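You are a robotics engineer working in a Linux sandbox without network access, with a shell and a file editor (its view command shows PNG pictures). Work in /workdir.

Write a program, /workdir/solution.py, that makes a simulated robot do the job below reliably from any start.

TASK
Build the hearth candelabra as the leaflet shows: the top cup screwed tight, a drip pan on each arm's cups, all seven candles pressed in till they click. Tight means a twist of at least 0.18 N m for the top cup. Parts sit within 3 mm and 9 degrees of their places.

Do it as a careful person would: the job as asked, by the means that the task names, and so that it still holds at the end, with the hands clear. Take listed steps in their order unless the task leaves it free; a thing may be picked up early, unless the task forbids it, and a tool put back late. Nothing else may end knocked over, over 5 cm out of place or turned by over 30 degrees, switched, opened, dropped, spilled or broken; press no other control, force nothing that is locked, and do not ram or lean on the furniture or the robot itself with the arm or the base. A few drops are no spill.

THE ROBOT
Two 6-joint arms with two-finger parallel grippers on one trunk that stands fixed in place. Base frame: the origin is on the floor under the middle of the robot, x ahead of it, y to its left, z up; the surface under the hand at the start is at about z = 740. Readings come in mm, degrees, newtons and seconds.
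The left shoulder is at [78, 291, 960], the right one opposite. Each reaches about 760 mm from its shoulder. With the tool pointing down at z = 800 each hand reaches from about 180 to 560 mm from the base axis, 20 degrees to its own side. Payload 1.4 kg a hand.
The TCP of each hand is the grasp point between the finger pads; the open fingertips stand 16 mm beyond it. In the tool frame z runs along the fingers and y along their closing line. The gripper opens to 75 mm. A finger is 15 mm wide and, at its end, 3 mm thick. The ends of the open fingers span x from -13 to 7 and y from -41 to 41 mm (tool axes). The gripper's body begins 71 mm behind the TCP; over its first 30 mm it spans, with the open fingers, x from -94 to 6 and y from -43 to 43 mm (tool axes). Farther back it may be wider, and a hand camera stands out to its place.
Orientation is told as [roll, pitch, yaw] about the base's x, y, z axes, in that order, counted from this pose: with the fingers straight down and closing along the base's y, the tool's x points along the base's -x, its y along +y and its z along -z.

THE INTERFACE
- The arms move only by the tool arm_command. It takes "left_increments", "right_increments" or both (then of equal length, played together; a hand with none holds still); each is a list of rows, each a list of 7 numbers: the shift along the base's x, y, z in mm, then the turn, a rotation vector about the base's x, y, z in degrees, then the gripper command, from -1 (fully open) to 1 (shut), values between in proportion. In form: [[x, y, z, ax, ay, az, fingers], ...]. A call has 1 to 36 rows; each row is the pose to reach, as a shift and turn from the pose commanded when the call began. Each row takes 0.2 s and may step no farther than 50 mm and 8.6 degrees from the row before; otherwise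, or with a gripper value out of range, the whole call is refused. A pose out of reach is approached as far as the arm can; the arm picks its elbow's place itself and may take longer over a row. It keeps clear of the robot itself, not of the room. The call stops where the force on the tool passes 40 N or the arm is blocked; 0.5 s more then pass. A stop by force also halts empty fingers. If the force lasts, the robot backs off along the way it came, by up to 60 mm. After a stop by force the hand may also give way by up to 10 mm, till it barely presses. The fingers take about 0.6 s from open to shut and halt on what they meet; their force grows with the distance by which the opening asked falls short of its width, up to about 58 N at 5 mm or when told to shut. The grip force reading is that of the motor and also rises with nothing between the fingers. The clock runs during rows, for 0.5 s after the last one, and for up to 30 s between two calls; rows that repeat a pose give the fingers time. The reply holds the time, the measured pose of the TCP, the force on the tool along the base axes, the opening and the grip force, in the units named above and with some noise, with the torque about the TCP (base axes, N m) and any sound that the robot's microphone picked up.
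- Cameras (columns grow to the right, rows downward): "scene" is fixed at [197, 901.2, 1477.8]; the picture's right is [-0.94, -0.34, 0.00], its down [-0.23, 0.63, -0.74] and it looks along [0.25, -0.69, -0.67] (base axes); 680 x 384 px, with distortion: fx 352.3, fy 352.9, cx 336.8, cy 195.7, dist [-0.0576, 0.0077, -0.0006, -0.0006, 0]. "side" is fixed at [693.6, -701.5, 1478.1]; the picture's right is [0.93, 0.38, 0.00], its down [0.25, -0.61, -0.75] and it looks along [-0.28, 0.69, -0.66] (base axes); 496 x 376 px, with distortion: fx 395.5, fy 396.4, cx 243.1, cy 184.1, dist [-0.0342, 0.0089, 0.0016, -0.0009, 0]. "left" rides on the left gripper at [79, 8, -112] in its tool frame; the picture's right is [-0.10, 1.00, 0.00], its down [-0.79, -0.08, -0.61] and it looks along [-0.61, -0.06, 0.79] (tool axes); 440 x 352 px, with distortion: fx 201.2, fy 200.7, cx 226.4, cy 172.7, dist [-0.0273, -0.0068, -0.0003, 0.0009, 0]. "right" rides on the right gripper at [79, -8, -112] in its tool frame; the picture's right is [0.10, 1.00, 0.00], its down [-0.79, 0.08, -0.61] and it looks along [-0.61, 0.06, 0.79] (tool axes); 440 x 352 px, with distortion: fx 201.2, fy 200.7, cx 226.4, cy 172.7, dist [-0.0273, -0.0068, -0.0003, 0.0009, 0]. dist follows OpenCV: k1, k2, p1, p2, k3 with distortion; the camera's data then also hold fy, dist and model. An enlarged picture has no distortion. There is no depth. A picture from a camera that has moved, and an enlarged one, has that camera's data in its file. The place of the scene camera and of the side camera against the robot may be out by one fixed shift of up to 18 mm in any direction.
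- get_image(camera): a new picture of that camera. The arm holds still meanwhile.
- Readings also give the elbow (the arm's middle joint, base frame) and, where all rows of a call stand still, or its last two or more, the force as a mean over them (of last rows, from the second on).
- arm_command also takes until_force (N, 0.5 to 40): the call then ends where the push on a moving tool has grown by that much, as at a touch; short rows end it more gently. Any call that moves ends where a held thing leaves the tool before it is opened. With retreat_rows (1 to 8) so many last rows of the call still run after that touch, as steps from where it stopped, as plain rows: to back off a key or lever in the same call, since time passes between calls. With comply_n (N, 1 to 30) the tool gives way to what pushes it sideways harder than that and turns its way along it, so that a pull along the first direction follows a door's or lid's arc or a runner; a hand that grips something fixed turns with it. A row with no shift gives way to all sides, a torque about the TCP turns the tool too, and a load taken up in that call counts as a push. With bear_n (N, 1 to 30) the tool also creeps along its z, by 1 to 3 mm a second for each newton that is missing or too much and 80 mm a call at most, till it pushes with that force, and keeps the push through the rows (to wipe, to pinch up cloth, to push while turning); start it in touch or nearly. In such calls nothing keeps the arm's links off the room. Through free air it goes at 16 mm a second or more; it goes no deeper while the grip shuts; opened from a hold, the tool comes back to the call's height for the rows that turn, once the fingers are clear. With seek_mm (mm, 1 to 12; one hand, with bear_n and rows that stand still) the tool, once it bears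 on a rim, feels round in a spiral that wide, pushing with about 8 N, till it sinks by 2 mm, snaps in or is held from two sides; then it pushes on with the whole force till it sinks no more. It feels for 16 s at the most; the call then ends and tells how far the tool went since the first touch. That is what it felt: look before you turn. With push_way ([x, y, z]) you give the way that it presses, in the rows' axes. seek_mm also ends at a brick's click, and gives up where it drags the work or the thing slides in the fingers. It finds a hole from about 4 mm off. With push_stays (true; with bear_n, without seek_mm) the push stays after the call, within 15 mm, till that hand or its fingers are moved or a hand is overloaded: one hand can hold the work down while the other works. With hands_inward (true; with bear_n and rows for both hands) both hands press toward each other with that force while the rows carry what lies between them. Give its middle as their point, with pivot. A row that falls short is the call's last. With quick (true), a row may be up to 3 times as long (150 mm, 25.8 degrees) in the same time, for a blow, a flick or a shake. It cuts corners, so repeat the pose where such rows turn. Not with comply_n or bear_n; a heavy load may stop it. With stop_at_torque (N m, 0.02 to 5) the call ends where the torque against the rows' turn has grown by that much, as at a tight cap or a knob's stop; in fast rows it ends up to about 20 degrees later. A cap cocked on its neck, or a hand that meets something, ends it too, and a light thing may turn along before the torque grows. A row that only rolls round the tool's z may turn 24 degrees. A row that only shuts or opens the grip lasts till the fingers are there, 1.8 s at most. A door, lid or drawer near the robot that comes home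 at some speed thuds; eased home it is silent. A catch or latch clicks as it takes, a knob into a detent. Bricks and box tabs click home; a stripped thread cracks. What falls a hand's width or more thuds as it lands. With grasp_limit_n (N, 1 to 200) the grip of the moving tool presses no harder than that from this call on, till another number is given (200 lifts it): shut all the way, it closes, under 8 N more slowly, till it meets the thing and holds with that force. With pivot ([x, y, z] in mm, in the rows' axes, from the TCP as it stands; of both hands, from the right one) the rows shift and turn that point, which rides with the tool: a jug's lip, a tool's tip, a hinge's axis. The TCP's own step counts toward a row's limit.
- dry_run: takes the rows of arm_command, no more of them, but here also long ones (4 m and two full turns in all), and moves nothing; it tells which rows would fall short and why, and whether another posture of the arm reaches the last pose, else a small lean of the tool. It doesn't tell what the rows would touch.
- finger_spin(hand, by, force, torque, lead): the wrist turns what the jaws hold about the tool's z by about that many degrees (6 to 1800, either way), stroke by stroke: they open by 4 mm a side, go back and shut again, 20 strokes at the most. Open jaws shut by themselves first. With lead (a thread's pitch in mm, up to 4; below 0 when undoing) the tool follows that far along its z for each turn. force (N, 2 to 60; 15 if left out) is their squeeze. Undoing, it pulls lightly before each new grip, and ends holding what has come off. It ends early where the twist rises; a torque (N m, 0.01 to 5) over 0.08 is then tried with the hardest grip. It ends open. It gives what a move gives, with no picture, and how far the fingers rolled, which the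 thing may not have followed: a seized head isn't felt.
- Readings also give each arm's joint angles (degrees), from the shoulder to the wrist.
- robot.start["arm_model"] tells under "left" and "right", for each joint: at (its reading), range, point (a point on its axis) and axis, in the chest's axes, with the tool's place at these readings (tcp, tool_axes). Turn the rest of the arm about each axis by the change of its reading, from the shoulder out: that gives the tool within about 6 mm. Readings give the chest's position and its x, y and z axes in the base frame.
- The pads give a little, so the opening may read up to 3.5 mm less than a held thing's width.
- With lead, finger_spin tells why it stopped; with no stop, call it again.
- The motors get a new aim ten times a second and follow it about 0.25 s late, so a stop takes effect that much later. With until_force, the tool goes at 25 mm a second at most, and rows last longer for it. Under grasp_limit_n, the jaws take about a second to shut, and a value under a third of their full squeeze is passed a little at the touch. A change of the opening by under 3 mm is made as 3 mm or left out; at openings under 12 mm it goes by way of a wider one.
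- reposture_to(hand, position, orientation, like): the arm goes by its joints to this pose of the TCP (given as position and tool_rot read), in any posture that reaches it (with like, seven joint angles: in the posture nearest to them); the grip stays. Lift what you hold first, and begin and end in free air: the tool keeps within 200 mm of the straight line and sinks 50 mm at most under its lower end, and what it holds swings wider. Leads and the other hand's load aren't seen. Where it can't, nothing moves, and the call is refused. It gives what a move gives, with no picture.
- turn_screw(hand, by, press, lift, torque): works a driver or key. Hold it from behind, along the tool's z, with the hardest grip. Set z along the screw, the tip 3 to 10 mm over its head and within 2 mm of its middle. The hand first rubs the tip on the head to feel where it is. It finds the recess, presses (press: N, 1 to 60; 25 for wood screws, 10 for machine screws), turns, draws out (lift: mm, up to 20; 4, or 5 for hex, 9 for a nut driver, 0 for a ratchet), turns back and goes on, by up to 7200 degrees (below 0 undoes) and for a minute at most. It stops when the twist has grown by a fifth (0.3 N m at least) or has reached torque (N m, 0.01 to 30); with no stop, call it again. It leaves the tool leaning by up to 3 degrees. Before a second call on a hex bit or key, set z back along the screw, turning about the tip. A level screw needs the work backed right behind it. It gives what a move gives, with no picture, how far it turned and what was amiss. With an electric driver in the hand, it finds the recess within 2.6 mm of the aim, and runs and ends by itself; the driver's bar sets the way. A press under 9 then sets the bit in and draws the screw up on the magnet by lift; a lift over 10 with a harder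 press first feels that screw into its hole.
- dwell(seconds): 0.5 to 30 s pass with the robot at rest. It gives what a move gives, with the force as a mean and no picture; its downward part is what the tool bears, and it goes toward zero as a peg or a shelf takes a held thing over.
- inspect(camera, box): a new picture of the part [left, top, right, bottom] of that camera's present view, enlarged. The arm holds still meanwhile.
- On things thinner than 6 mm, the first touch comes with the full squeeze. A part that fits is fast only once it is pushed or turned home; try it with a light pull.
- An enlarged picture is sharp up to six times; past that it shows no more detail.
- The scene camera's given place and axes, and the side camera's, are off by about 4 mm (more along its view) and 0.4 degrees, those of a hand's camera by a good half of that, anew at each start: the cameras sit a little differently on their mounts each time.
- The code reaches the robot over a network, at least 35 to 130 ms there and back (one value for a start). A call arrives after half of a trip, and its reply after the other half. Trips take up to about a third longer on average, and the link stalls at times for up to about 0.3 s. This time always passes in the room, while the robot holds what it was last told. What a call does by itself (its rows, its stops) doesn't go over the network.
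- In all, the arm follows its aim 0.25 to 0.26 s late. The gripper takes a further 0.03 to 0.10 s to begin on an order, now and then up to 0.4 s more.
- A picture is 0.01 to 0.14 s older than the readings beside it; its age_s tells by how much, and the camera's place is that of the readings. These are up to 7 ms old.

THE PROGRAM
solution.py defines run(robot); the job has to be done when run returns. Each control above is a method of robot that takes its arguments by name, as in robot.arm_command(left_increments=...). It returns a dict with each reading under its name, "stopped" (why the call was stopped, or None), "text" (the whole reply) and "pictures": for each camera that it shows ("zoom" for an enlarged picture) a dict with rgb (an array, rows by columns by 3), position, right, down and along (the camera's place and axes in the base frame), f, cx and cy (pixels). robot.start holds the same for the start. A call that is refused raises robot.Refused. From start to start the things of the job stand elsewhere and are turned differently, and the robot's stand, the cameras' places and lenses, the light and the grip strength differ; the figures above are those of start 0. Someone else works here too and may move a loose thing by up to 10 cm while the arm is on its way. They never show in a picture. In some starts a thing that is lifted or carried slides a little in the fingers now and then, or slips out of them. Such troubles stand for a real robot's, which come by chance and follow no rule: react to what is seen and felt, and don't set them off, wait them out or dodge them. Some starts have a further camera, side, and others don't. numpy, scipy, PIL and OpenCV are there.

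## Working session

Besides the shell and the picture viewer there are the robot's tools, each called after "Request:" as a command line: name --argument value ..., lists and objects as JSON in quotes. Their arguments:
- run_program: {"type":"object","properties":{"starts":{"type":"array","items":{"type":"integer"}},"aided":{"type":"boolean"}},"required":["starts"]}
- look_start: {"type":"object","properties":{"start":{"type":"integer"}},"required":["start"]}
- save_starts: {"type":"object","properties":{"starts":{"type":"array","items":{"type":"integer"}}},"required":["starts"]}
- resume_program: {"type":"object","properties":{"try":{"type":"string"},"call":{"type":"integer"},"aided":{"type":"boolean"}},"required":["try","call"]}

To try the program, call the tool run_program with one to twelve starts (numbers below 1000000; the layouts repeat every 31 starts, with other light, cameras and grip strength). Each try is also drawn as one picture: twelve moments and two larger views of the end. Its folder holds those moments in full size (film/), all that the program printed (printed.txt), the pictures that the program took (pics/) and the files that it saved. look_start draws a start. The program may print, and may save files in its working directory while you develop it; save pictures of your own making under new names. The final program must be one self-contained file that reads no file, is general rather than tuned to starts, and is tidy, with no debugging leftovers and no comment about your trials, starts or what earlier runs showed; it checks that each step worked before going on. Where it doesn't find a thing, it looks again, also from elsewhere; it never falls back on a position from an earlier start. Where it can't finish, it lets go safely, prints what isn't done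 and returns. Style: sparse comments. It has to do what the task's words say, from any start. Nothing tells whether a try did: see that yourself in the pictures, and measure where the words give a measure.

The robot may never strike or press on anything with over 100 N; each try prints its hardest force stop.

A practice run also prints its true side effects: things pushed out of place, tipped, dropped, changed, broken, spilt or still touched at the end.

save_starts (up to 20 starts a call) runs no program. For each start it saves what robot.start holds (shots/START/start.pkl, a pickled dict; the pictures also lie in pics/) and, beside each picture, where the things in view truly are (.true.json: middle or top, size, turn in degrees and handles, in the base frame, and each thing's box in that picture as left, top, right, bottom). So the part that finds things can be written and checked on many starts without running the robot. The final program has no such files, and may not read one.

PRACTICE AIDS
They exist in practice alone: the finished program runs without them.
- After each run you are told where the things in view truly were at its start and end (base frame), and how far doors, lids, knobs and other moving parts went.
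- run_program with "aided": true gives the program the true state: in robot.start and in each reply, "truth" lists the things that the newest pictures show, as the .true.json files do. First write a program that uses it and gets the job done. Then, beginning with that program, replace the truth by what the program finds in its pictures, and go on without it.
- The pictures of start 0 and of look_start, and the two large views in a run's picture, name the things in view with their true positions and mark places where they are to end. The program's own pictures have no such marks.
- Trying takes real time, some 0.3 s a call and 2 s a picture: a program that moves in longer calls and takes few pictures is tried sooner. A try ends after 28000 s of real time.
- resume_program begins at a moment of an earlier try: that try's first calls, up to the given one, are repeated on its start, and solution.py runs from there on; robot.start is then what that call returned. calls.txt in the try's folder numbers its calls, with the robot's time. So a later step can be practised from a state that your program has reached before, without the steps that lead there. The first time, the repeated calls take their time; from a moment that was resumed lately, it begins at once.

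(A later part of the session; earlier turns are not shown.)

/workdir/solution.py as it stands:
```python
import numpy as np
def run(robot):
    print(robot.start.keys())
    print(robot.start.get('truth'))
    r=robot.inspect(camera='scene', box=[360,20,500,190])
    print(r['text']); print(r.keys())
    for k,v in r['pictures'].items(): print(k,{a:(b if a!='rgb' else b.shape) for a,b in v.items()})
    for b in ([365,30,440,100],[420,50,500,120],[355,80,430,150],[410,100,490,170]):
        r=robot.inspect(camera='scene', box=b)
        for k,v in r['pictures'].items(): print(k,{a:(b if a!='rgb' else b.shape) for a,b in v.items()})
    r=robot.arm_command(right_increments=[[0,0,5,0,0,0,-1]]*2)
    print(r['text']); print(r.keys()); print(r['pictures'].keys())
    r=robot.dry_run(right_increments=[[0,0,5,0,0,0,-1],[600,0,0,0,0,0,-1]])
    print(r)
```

View /workdir/tmp/m2.png

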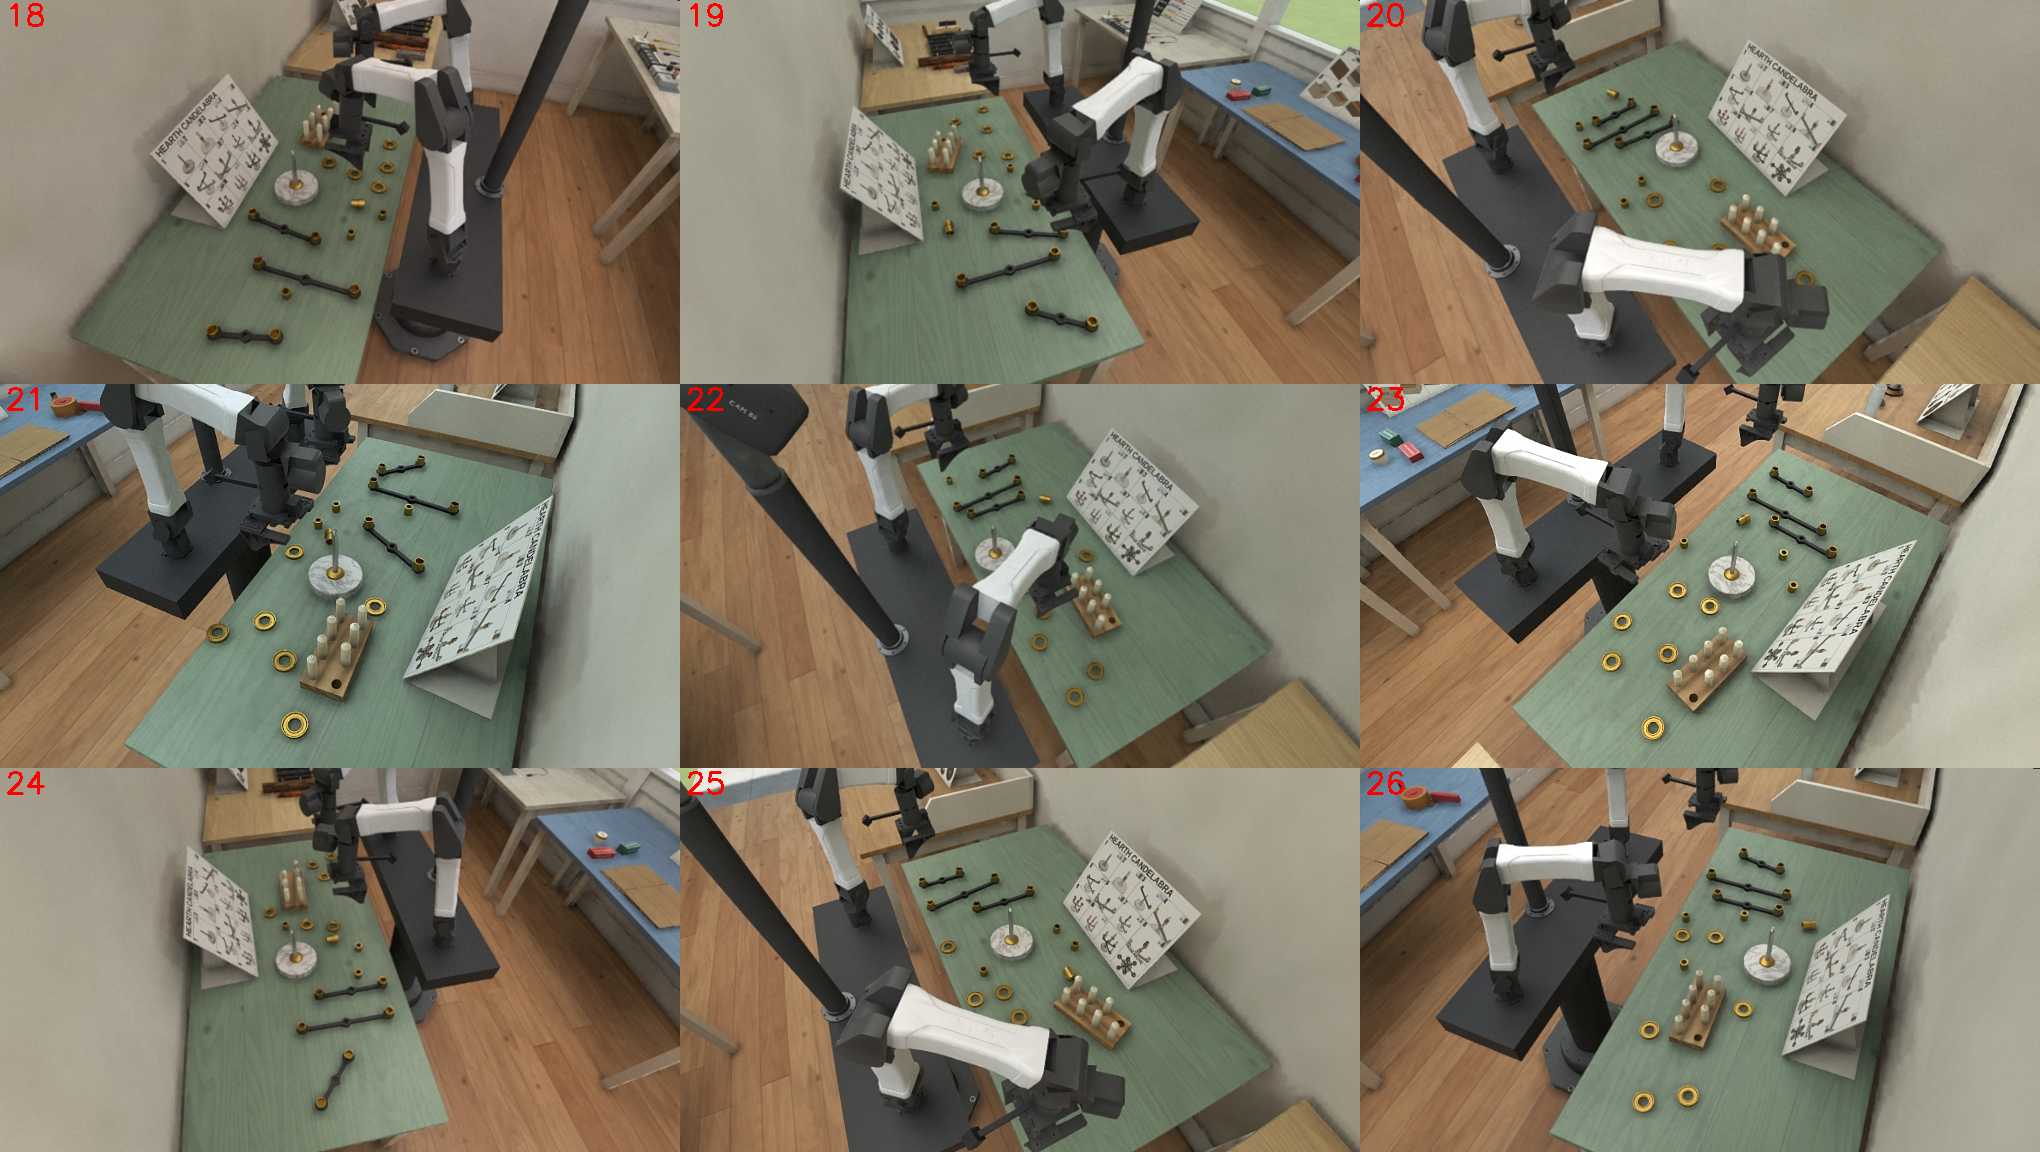

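```bash
mkdir -p /workdir/src /workdir/exp; cd /workdir; cat > src/a_geom.py <<'E'
import itertools
import math

import cv2
import numpy as np
from scipy import ndimage
from scipy.optimize import least_squares
from scipy.spatial.transform import Rotation

UP = np.array([0.0, 0.0, 1.0])
TOOL_DOWN = np.diag([-1.0, 1.0, -1.0])
SIDE = {"left": 1.0, "right": -1.0}


def vec(*values):
    return np.array(values, float)


def unit(v):
    return v / (np.linalg.norm(v) + 1e-12)


def wrap(angle, period=360.0):
    return (angle + period / 2) % period - period / 2


def turn(rotvec):
    """Rotation matrix of a rotation vector in degrees."""
    return cv2.Rodrigues(np.radians(np.asarray(rotvec, float)))[0]


def rotvec_of(R):
    return np.degrees(Rotation.from_matrix(R).as_rotvec())


def about(axis, angle):
    c, s = math.cos(math.radians(angle)), math.sin(math.radians(angle))
    if axis == "x":
        return np.array([[1, 0, 0], [0, c, -s], [0, s, c]])
    if axis == "y":
        return np.array([[c, 0, s], [0, 1, 0], [-s, 0, c]])
    return np.array([[c, -s, 0], [s, c, 0], [0, 0, 1]])


def heading(angle):
    return vec(math.cos(math.radians(angle)), math.sin(math.radians(angle)), 0)


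def bearing(v):
    return math.degrees(math.atan2(v[1], v[0]))


def align(a, b):
    """The smallest rotation that takes direction a to direction b."""
    axis = np.cross(a, b)
    return turn(unit(axis) * math.degrees(math.atan2(np.linalg.norm(axis), a @ b)))


def pose(p, R=np.eye(3)):
    T = np.eye(4)
    T[:3, :3], T[:3, 3] = R, p
    return T


def inv(T):
    return pose(-T[:3, :3].T @ T[:3, 3], T[:3, :3].T)


def apply(T, points):
    return np.asarray(points) @ T[:3, :3].T + T[:3, 3]


def shifted(T, by):
    return pose(T[:3, 3] + by, T[:3, :3])


def tool_pose(p, yaw, lean):
    """Closing line level; the fingers lean towards the bearing `yaw`, with the camera behind them."""
    return pose(p, about("z", yaw) @ about("y", -lean) @ TOOL_DOWN)


# ---------------------------------------------------------------- arm kinematics

JOINT_RANGE = np.array([[-148, 148], [-88, 118], [2, 175], [-88, 88], [-88, 88], [-118, 118]], float)
UPPER_ARM, FOREARM, FOREARM_RISE = 264.0, math.hypot(245, 60), math.degrees(math.atan2(60, 245))
WRIST_LINK, WRIST_TO_TCP = 74.0, vec(44.0, 0.0, 166.3)


def shoulder(side):
    return vec(60.0, 300.0 * SIDE[side], 960.0)


def links(side, q):
    """Origins and axes of the six joints, and the tool pose."""
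    R1 = about("z", q[0])
    p2 = shoulder(side) + 20 * R1[:, 0]
    p3 = p2 + R1 @ about("y", q[1]) @ vec(0, 0, UPPER_ARM)
    p4 = p3 + R1 @ about("y", q[1] + q[2] - 90) @ vec(245, 0, 60)
    R4 = R1 @ about("y", q[1] + q[2] + q[3] - 180)
    p5 = p4 - WRIST_LINK * R4[:, 2]
    R5 = R4 @ about("x", q[4])
    R = R5 @ about("z", q[5]) @ TOOL_DOWN
    origins = np.array([shoulder(side), p2, p3, p4, p5, p5])
    axes = np.array([UP, R1[:, 1], R1[:, 1], R1[:, 1], R4[:, 0], R5[:, 2]])
    return origins, axes, pose(p5 + R @ WRIST_TO_TCP, R)


def joints_for(side, T):
    """Joint angles that give the tool pose, or None where it is out of reach."""
    wrist = T[:3, 3] - T[:3, :3] @ WRIST_TO_TCP - shoulder(side)
    az = bearing(wrist)
    M = about("z", -az) @ T[:3, :3] @ TOOL_DOWN
    pitch = math.degrees(math.atan2(M[0, 2], M[2, 2]))
    swing = -math.degrees(math.asin(max(-1.0, min(1.0, M[1, 2]))))
    roll = math.degrees(math.atan2(M[1, 0], M[1, 1]))
    r = math.hypot(wrist[0], wrist[1]) - 20 + WRIST_LINK * math.sin(math.radians(pitch))
    z = wrist[2] + WRIST_LINK * math.cos(math.radians(pitch))
    d = math.hypot(r, z)
    if not 60 < d < UPPER_ARM + FOREARM - 0.5:
        return None
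    inner = math.degrees(math.acos((UPPER_ARM ** 2 + d * d - FOREARM ** 2) / (2 * UPPER_ARM * d)))
    elbow = math.degrees(math.acos((UPPER_ARM ** 2 + FOREARM ** 2 - d * d) / (2 * UPPER_ARM * FOREARM)))
    q2 = math.degrees(math.atan2(r, z)) - inner
    q3 = 180 - elbow + FOREARM_RISE
    return vec(az, q2, q3, pitch + 180 - q2 - q3, swing, roll)


def joint_margin(q):
    """Degrees left to the nearest joint stop or to the stretched elbow."""
    if q is None:
        return -90.0
    return min((q - JOINT_RANGE[:, 0]).min(), (JOINT_RANGE[:, 1] - q).min(), q[2] - FOREARM_RISE - 12)
E
cat > exp/e0_base.py <<'E'

import pickle
np.set_printoptions(precision=2, suppress=True, linewidth=170)
class X:
    def __init__(s, robot):
        s.r=robot; s.last=robot.start; s.grip={'left':-1,'right':-1}; s.log=[]; s.n=0
    def T(s,h):
        return pose(s.last[h+'_position'], Rotation.from_euler('xyz', s.last[h+'_tool_rot'], degrees=True).as_matrix()@TOOL_DOWN)
    def cmd(s,h,rows,**k):
        s.last=s.r.arm_command(**{h+'_increments':[[float(v) for v in r] for r in rows]},**k)
        return s.last
    def rel(s,h,d,w=(0,0,0),step=40,hold=0,**k):
        d=np.array(d,float);w=np.array(w,float)
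        n=max(1,int(np.ceil(max(np.linalg.norm(d)/step,np.linalg.norm(w)/8))))
        return s.cmd(h,[[*(d*min(1,i/n)),*(w*min(1,i/n)),s.grip[h]] for i in range(1,n+1+hold)],**k)
    def go(s,h,T,it=1,**k):
        for _ in range(it):
            C=s.T(h); s.rel(h,T[:3,3]-C[:3,3],rotvec_of(T[:3,:3]@C[:3,:3].T),**k)
        C=s.T(h)
        return np.r_[T[:3,3]-C[:3,3],rotvec_of(T[:3,:3]@C[:3,:3].T)]
    def pic(s,cam,box=None,tag=''):
        r=s.r.get_image(camera=cam) if box is None else s.r.inspect(camera=cam,box=[float(b) for b in box])
        p=list(r['pictures'].values())[0]
        s.log.append(dict(tag=tag,cam=cam,box=box,pic=p,state={k:v for k,v in s.last.items() if k not in('pictures','text')}))
        return p
    def save(s):
        pickle.dump(s.log,open('log.pkl','wb'))
def proj(p,P):
    d=np.array(P,float)-p['position']; z=d@p['along']
    return np.array([p['cx']+p['f']*(d@p['right'])/z,p['cy']+p['f']*(d@p['down'])/z])
E
cat > exp/e1.py <<'E'
def run(robot):
    x=X(robot); h='left'
    tr=robot.start['truth']
    def look(P,yaw,lean,dist,tag,span=60):
        T=tool_pose(np.zeros(3),yaw,lean)
        cam=T[:3,:3]@vec(79,8,-112); d=T[:3,:3]@unit(vec(-0.25,-0.03,0.97))
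        T[:3,3]=np.array(P)-d*dist-cam
        print(tag,'q',joints_for(h,T),'tcp',T[:3,3])
        print(x.go(h,T)); print(x.go(h,T), x.last[h+'_joint angles'], x.last[h+'_contact_force'], x.last['stopped'])
        p=x.pic(h,tag=tag); u=proj(p,P); s=p['f']*span/dist
        x.pic(h,[u[0]-s,u[1]-s*.8,u[0]+s,u[1]+s*.8],tag)
    look((359,53,754),-35,15,190,'sleeve',40)
    look((281,10,745),-35,15,190,'pan',45)
    look((325,203,756),-20,15,190,'cup',45)
    look((325,203,756),-90,0,190,'cup',45)
    look((325,203,756),80,0,190,'cup',45)
    look((473,339,750),0,15,190,'hub',40)
    look((368,337,760),0,15,190,'armcup',40)
    x.rel(h,(0,0,120))
    look((483,116,900),-20,40,200,'rodtop',40)
    x.pic('scene',[300,130,370,215],'foot'); x.pic('side',[240,120,330,205],'foot')
    x.pic('side',[200,210,310,325],'rack')
    x.pic('scene',[330,20,460,170],'hand');x.pic('side',[60,0,300,200],'hand')
    x.save()
E
cat > build.sh <<'E'
#!/bin/bash
# usage: build.sh files...
cd /workdir; python3 - "$@" <<'P'
import sys
open('solution.py','w').write('\n\n'.join(open(f).read().strip('\n')+'\n' for f in sys.argv[1:]))
P
python3 -m py_compile solution.py
E
chmod +x build.sh; ./build.sh src/a_geom.py exp/e0_base.py exp/e1.py; python3 -c "
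from solution import *
d=pickle.load(open('shots/0/start.pkl','rb'))
class R: start=d
x=X(R)
for h in SIDE:
    q=joints_for(h,x.T(h)); print(q,d[h+'_joint angles'],links(h,q)[2]-x.T(h))
"
```

```text
[-28.09   9.89  96.4   72.52   1.18  27.38] [28.1, 9.9, 0.0, 96.3, 72.6, 91.1, 27.4] [[ 0. -0. -0.  0.]
 [-0.  0.  0. -0.]
 [ 0.  0.  0. -0.]
 [ 0.  0.  0.  0.]]
[ 27.22   9.35  97.13  72.58   0.98 -27.03] [27.2, 9.4, 0.0, 97.1, 72.6, 89.0, 27.0] [[ 0.  0. -0.  0.]
 [ 0. -0. -0.  0.]
 [ 0. -0.  0. -0.]
 [ 0.  0.  0.  0.]]
```

Request:
run_program --starts '[0]' --aided true

```text
start 0: the program ran to its end; ended at 29 s after 38 calls; force stops 0; side effects: none; picture: runs/004_start0/film.png
truly, at the start (base frame, mm): candelabra foot middle [483.0, 116.0, 827.0], turned 91.0 degrees; brass sleeve middle [242.0, 247.0, 754.0], turned 20.0 degrees; long iron arm middle [515.0, 433.0, 760.0], turned 0.0 degrees; brass sleeve middle [450.0, 263.0, 754.0], turned 71.0 degrees; medium iron arm middle [473.0, 339.0, 760.0], turned 1.0 degrees; brass sleeve middle [359.0, 53.0, 754.0], turned 158.0 degrees; short iron arm middle [344.0, 578.0, 760.0], turned 23.0 degrees; drip pan middle [281.0, 10.0, 745.0], turned 154.0 degrees; drip pan middle [430.0, -53.0, 745.0], turned 163.0 degrees; drip pan middle [343.0, -252.0, 745.0], turned 151.0 degrees; drip pan middle [391.0, 239.0, 745.0], turned 92.0 degrees; drip pan middle [356.0, -400.0, 745.0], turned 13.0 degrees; drip pan middle [542.0, -8.0, 745.0], turned -50.0 degrees; top cup middle [325.0, 203.0, 756.0], turned -78.0 degrees; dinner candle middle [490.0, -135.0, 794.0], turned -94.0 degrees; dinner candle middle [486.0, -187.0, 794.0], turned -94.0 degrees
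truly, at the end (base frame, mm): candelabra foot middle [483.0, 116.0, 827.0], turned 91.0 degrees; brass sleeve middle [242.0, 247.0, 754.0], turned 20.0 degrees; long iron arm middle [515.0, 433.0, 760.0], turned 0.0 degrees; brass sleeve middle [450.0, 263.0, 754.0], turned 71.0 degrees; medium iron arm middle [473.0, 339.0, 760.0], turned 1.0 degrees; brass sleeve middle [359.0, 53.0, 754.0], turned 158.0 degrees; short iron arm middle [344.0, 578.0, 760.0], turned 23.0 degrees; drip pan middle [281.0, 10.0, 745.0], turned 154.0 degrees; drip pan middle [430.0, -53.0, 745.0], turned 163.0 degrees; drip pan middle [343.0, -252.0, 745.0], turned 151.0 degrees; drip pan middle [391.0, 239.0, 745.0], turned 92.0 degrees; drip pan middle [356.0, -400.0, 745.0], turned 13.0 degrees; drip pan middle [542.0, -8.0, 745.0], turned -50.0 degrees; top cup middle [325.0, 203.0, 756.0], turned -78.0 degrees; dinner candle middle [490.0, -135.0, 794.0], turned -94.0 degrees; dinner candle middle [486.0, -187.0, 794.0], turned -94.0 degrees
sleeve q [-39.76  30.58  99.57  34.9    1.23   4.6 ] tcp [367.43  44.27 831.63]
[  6.33  -4.63 -10.47  -0.13  -1.24  -1.85]
[-2.87  2.37  0.63  0.54  0.6   0.53] [39.7, 30.7, 0.0, 99.5, 33.9, 91.0, 4.0] [-1.3, -0.4, 0.1] None
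pan q [-52.5   27.21 107.15  31.3    4.46  16.94] tcp [289.43   1.27 822.63]
[ 2.63 -0.43 15.43 -1.23 -1.82  3.22]
[-2.37  2.87  1.83  0.1   0.66 -0.48] [52.7, 27.8, 0.0, 106.8, 30.7, 95.1, 17.5] [0.7, -2.5, 0.3] None
cup q [-20.55  10.14 128.09  26.77   0.14   0.53] tcp [335.41 196.75 833.63]
[-3.79 -4.45 -4.57 -1.36  1.09 -3.25]
[ 0.21 -0.35 -3.07  0.07  0.19  0.1 ] [20.5, 9.5, 0.0, 128.0, 27.3, 90.1, 0.3] [2.6, -0.9, 0.1] None
cup q [-33.31  18.91 118.99  42.1   -0.   -56.69] tcp [322.69 171.4  827.91]
[-0.11  3.3   0.61  2.01 -0.58 -1.09]
[ 1.39  3.5   0.01  1.09 -0.91  1.11] [33.3, 18.9, 0.0, 118.7, 42.5, 88.6, -57.8] [-2.1, 1.5, -0.7] None
cup q [ -4.68  12.7  127.36  39.94  -0.    84.68] tcp [332.76 233.72 827.91]
[ 4.76 -5.08  3.61  1.06 -2.27  3.73]
[-1.84  0.42 -0.89  1.02  0.04 -1.5 ] [4.1, 12.7, 0.0, 127.4, 39.8, 89.0, 85.6] [2.9, 0.1, 0.0] None
hub q [ 4.94 36.24 91.32 37.5  -1.28 -4.77] tcp [484.91 336.69 827.63]
[ 2.71  3.19 -7.17  1.46 -0.26 -2.72]
[ 2.11  0.29 -0.57  0.67 -0.71  1.48] [-5.2, 36.4, 0.0, 90.8, 38.7, 87.8, -6.2] [-3.8, -1.1, 0.4] None
armcup q [  6.2   15.01 120.79  29.28  -1.6   -5.99] tcp [379.91 334.69 837.63]
[-2.99  3.59  8.83  0.47 -1.4   1.12]
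[-4.89 -0.71 -0.17  0.2   0.9   0.45] [-6.4, 15.2, 0.0, 120.6, 28.4, 88.0, -6.5] [2.6, 0.7, -0.4] None
rodtop q [-24.84   8.75 101.22  30.13   3.11   3.71] tcp [453.99 124.42 981.21]
[24.29 -5.98 -2.89 -0.59 -4.15  0.88]
[ 1.79 -0.48  1.81 -0.3  -0.85 -0.4 ] [24.9, 9.1, 0.0, 100.9, 31.1, 93.4, 4.1] [-1.7, 0.7, -1.2] None
```

```bash
cd /workdir; cat > tmp/sheet.py <<'E'
import sys,cv2,numpy as np
def sheet(ims,cols,out='/workdir/tmp/a.png',size=None,labels=None):
    if size is None: size=(max(i.shape[1] for i in ims),max(i.shape[0] for i in ims))
    L=[]
    for n,i in enumerate(ims):
        k=min(size[0]/i.shape[1],size[1]/i.shape[0])
        j=cv2.resize(i,None,fx=k,fy=k,interpolation=cv2.INTER_CUBIC if k>1 else cv2.INTER_AREA) if abs(k-1)>1e-6 else i
        if j.ndim==2: j=np.dstack([j]*3)
        c=np.zeros((size[1],size[0],3),np.uint8); c[:j.shape[0],:j.shape[1]]=j[:size[1],:size[0]]
        if labels: cv2.putText(c,str(labels[n]),(3,14),0,0.45,(255,255,0),1,cv2.LINE_AA)
        L.append(c)
    while len(L)%cols: L.append(np.zeros_like(L[0]))
    cv2.imwrite(out,np.vstack([np.hstack(L[i:i+cols]) for i in range(0,len(L),cols)])[...,::-1])
E
python3 -c "
import sys;sys.path.insert(0,'tmp')
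from sheet import *;import pickle
L=pickle.load(open('runs/004_start0/log.pkl','rb'))
Z=[l for l in L if l['box'] is not None]
print([(l['tag'],l['pic']['rgb'].shape,l['pic']['f']) for l in Z])
sheet([l['pic']['rgb'] for l in Z[:8]]+[L[0]['pic']['rgb']],3,size=(600,480))
sheet([l['pic']['rgb'] for l in Z[8:]]+[L[14]['pic']['rgb']],3,out='tmp/b.png',size=(660,440))
"
```

```text
[('sleeve', (351, 440, 3), 1015.4), ('pan', (351, 440, 3), 902.5), ('cup', (351, 440, 3), 902.5), ('cup', (351, 440, 3), 900.2), ('cup', (351, 440, 3), 904.6), ('hub', (351, 440, 3), 1018.2), ('armcup', (351, 440, 3), 1015.4), ('rodtop', (351, 440, 3), 1070.7), ('foot', (385, 680, 3), 1594.9), ('foot', (375, 496, 3), 1743.9), ('rack', (375, 496, 3), 1288.0), ('hand', (385, 680, 3), 883.8), ('hand', (375, 496, 3), 732.9)]
```

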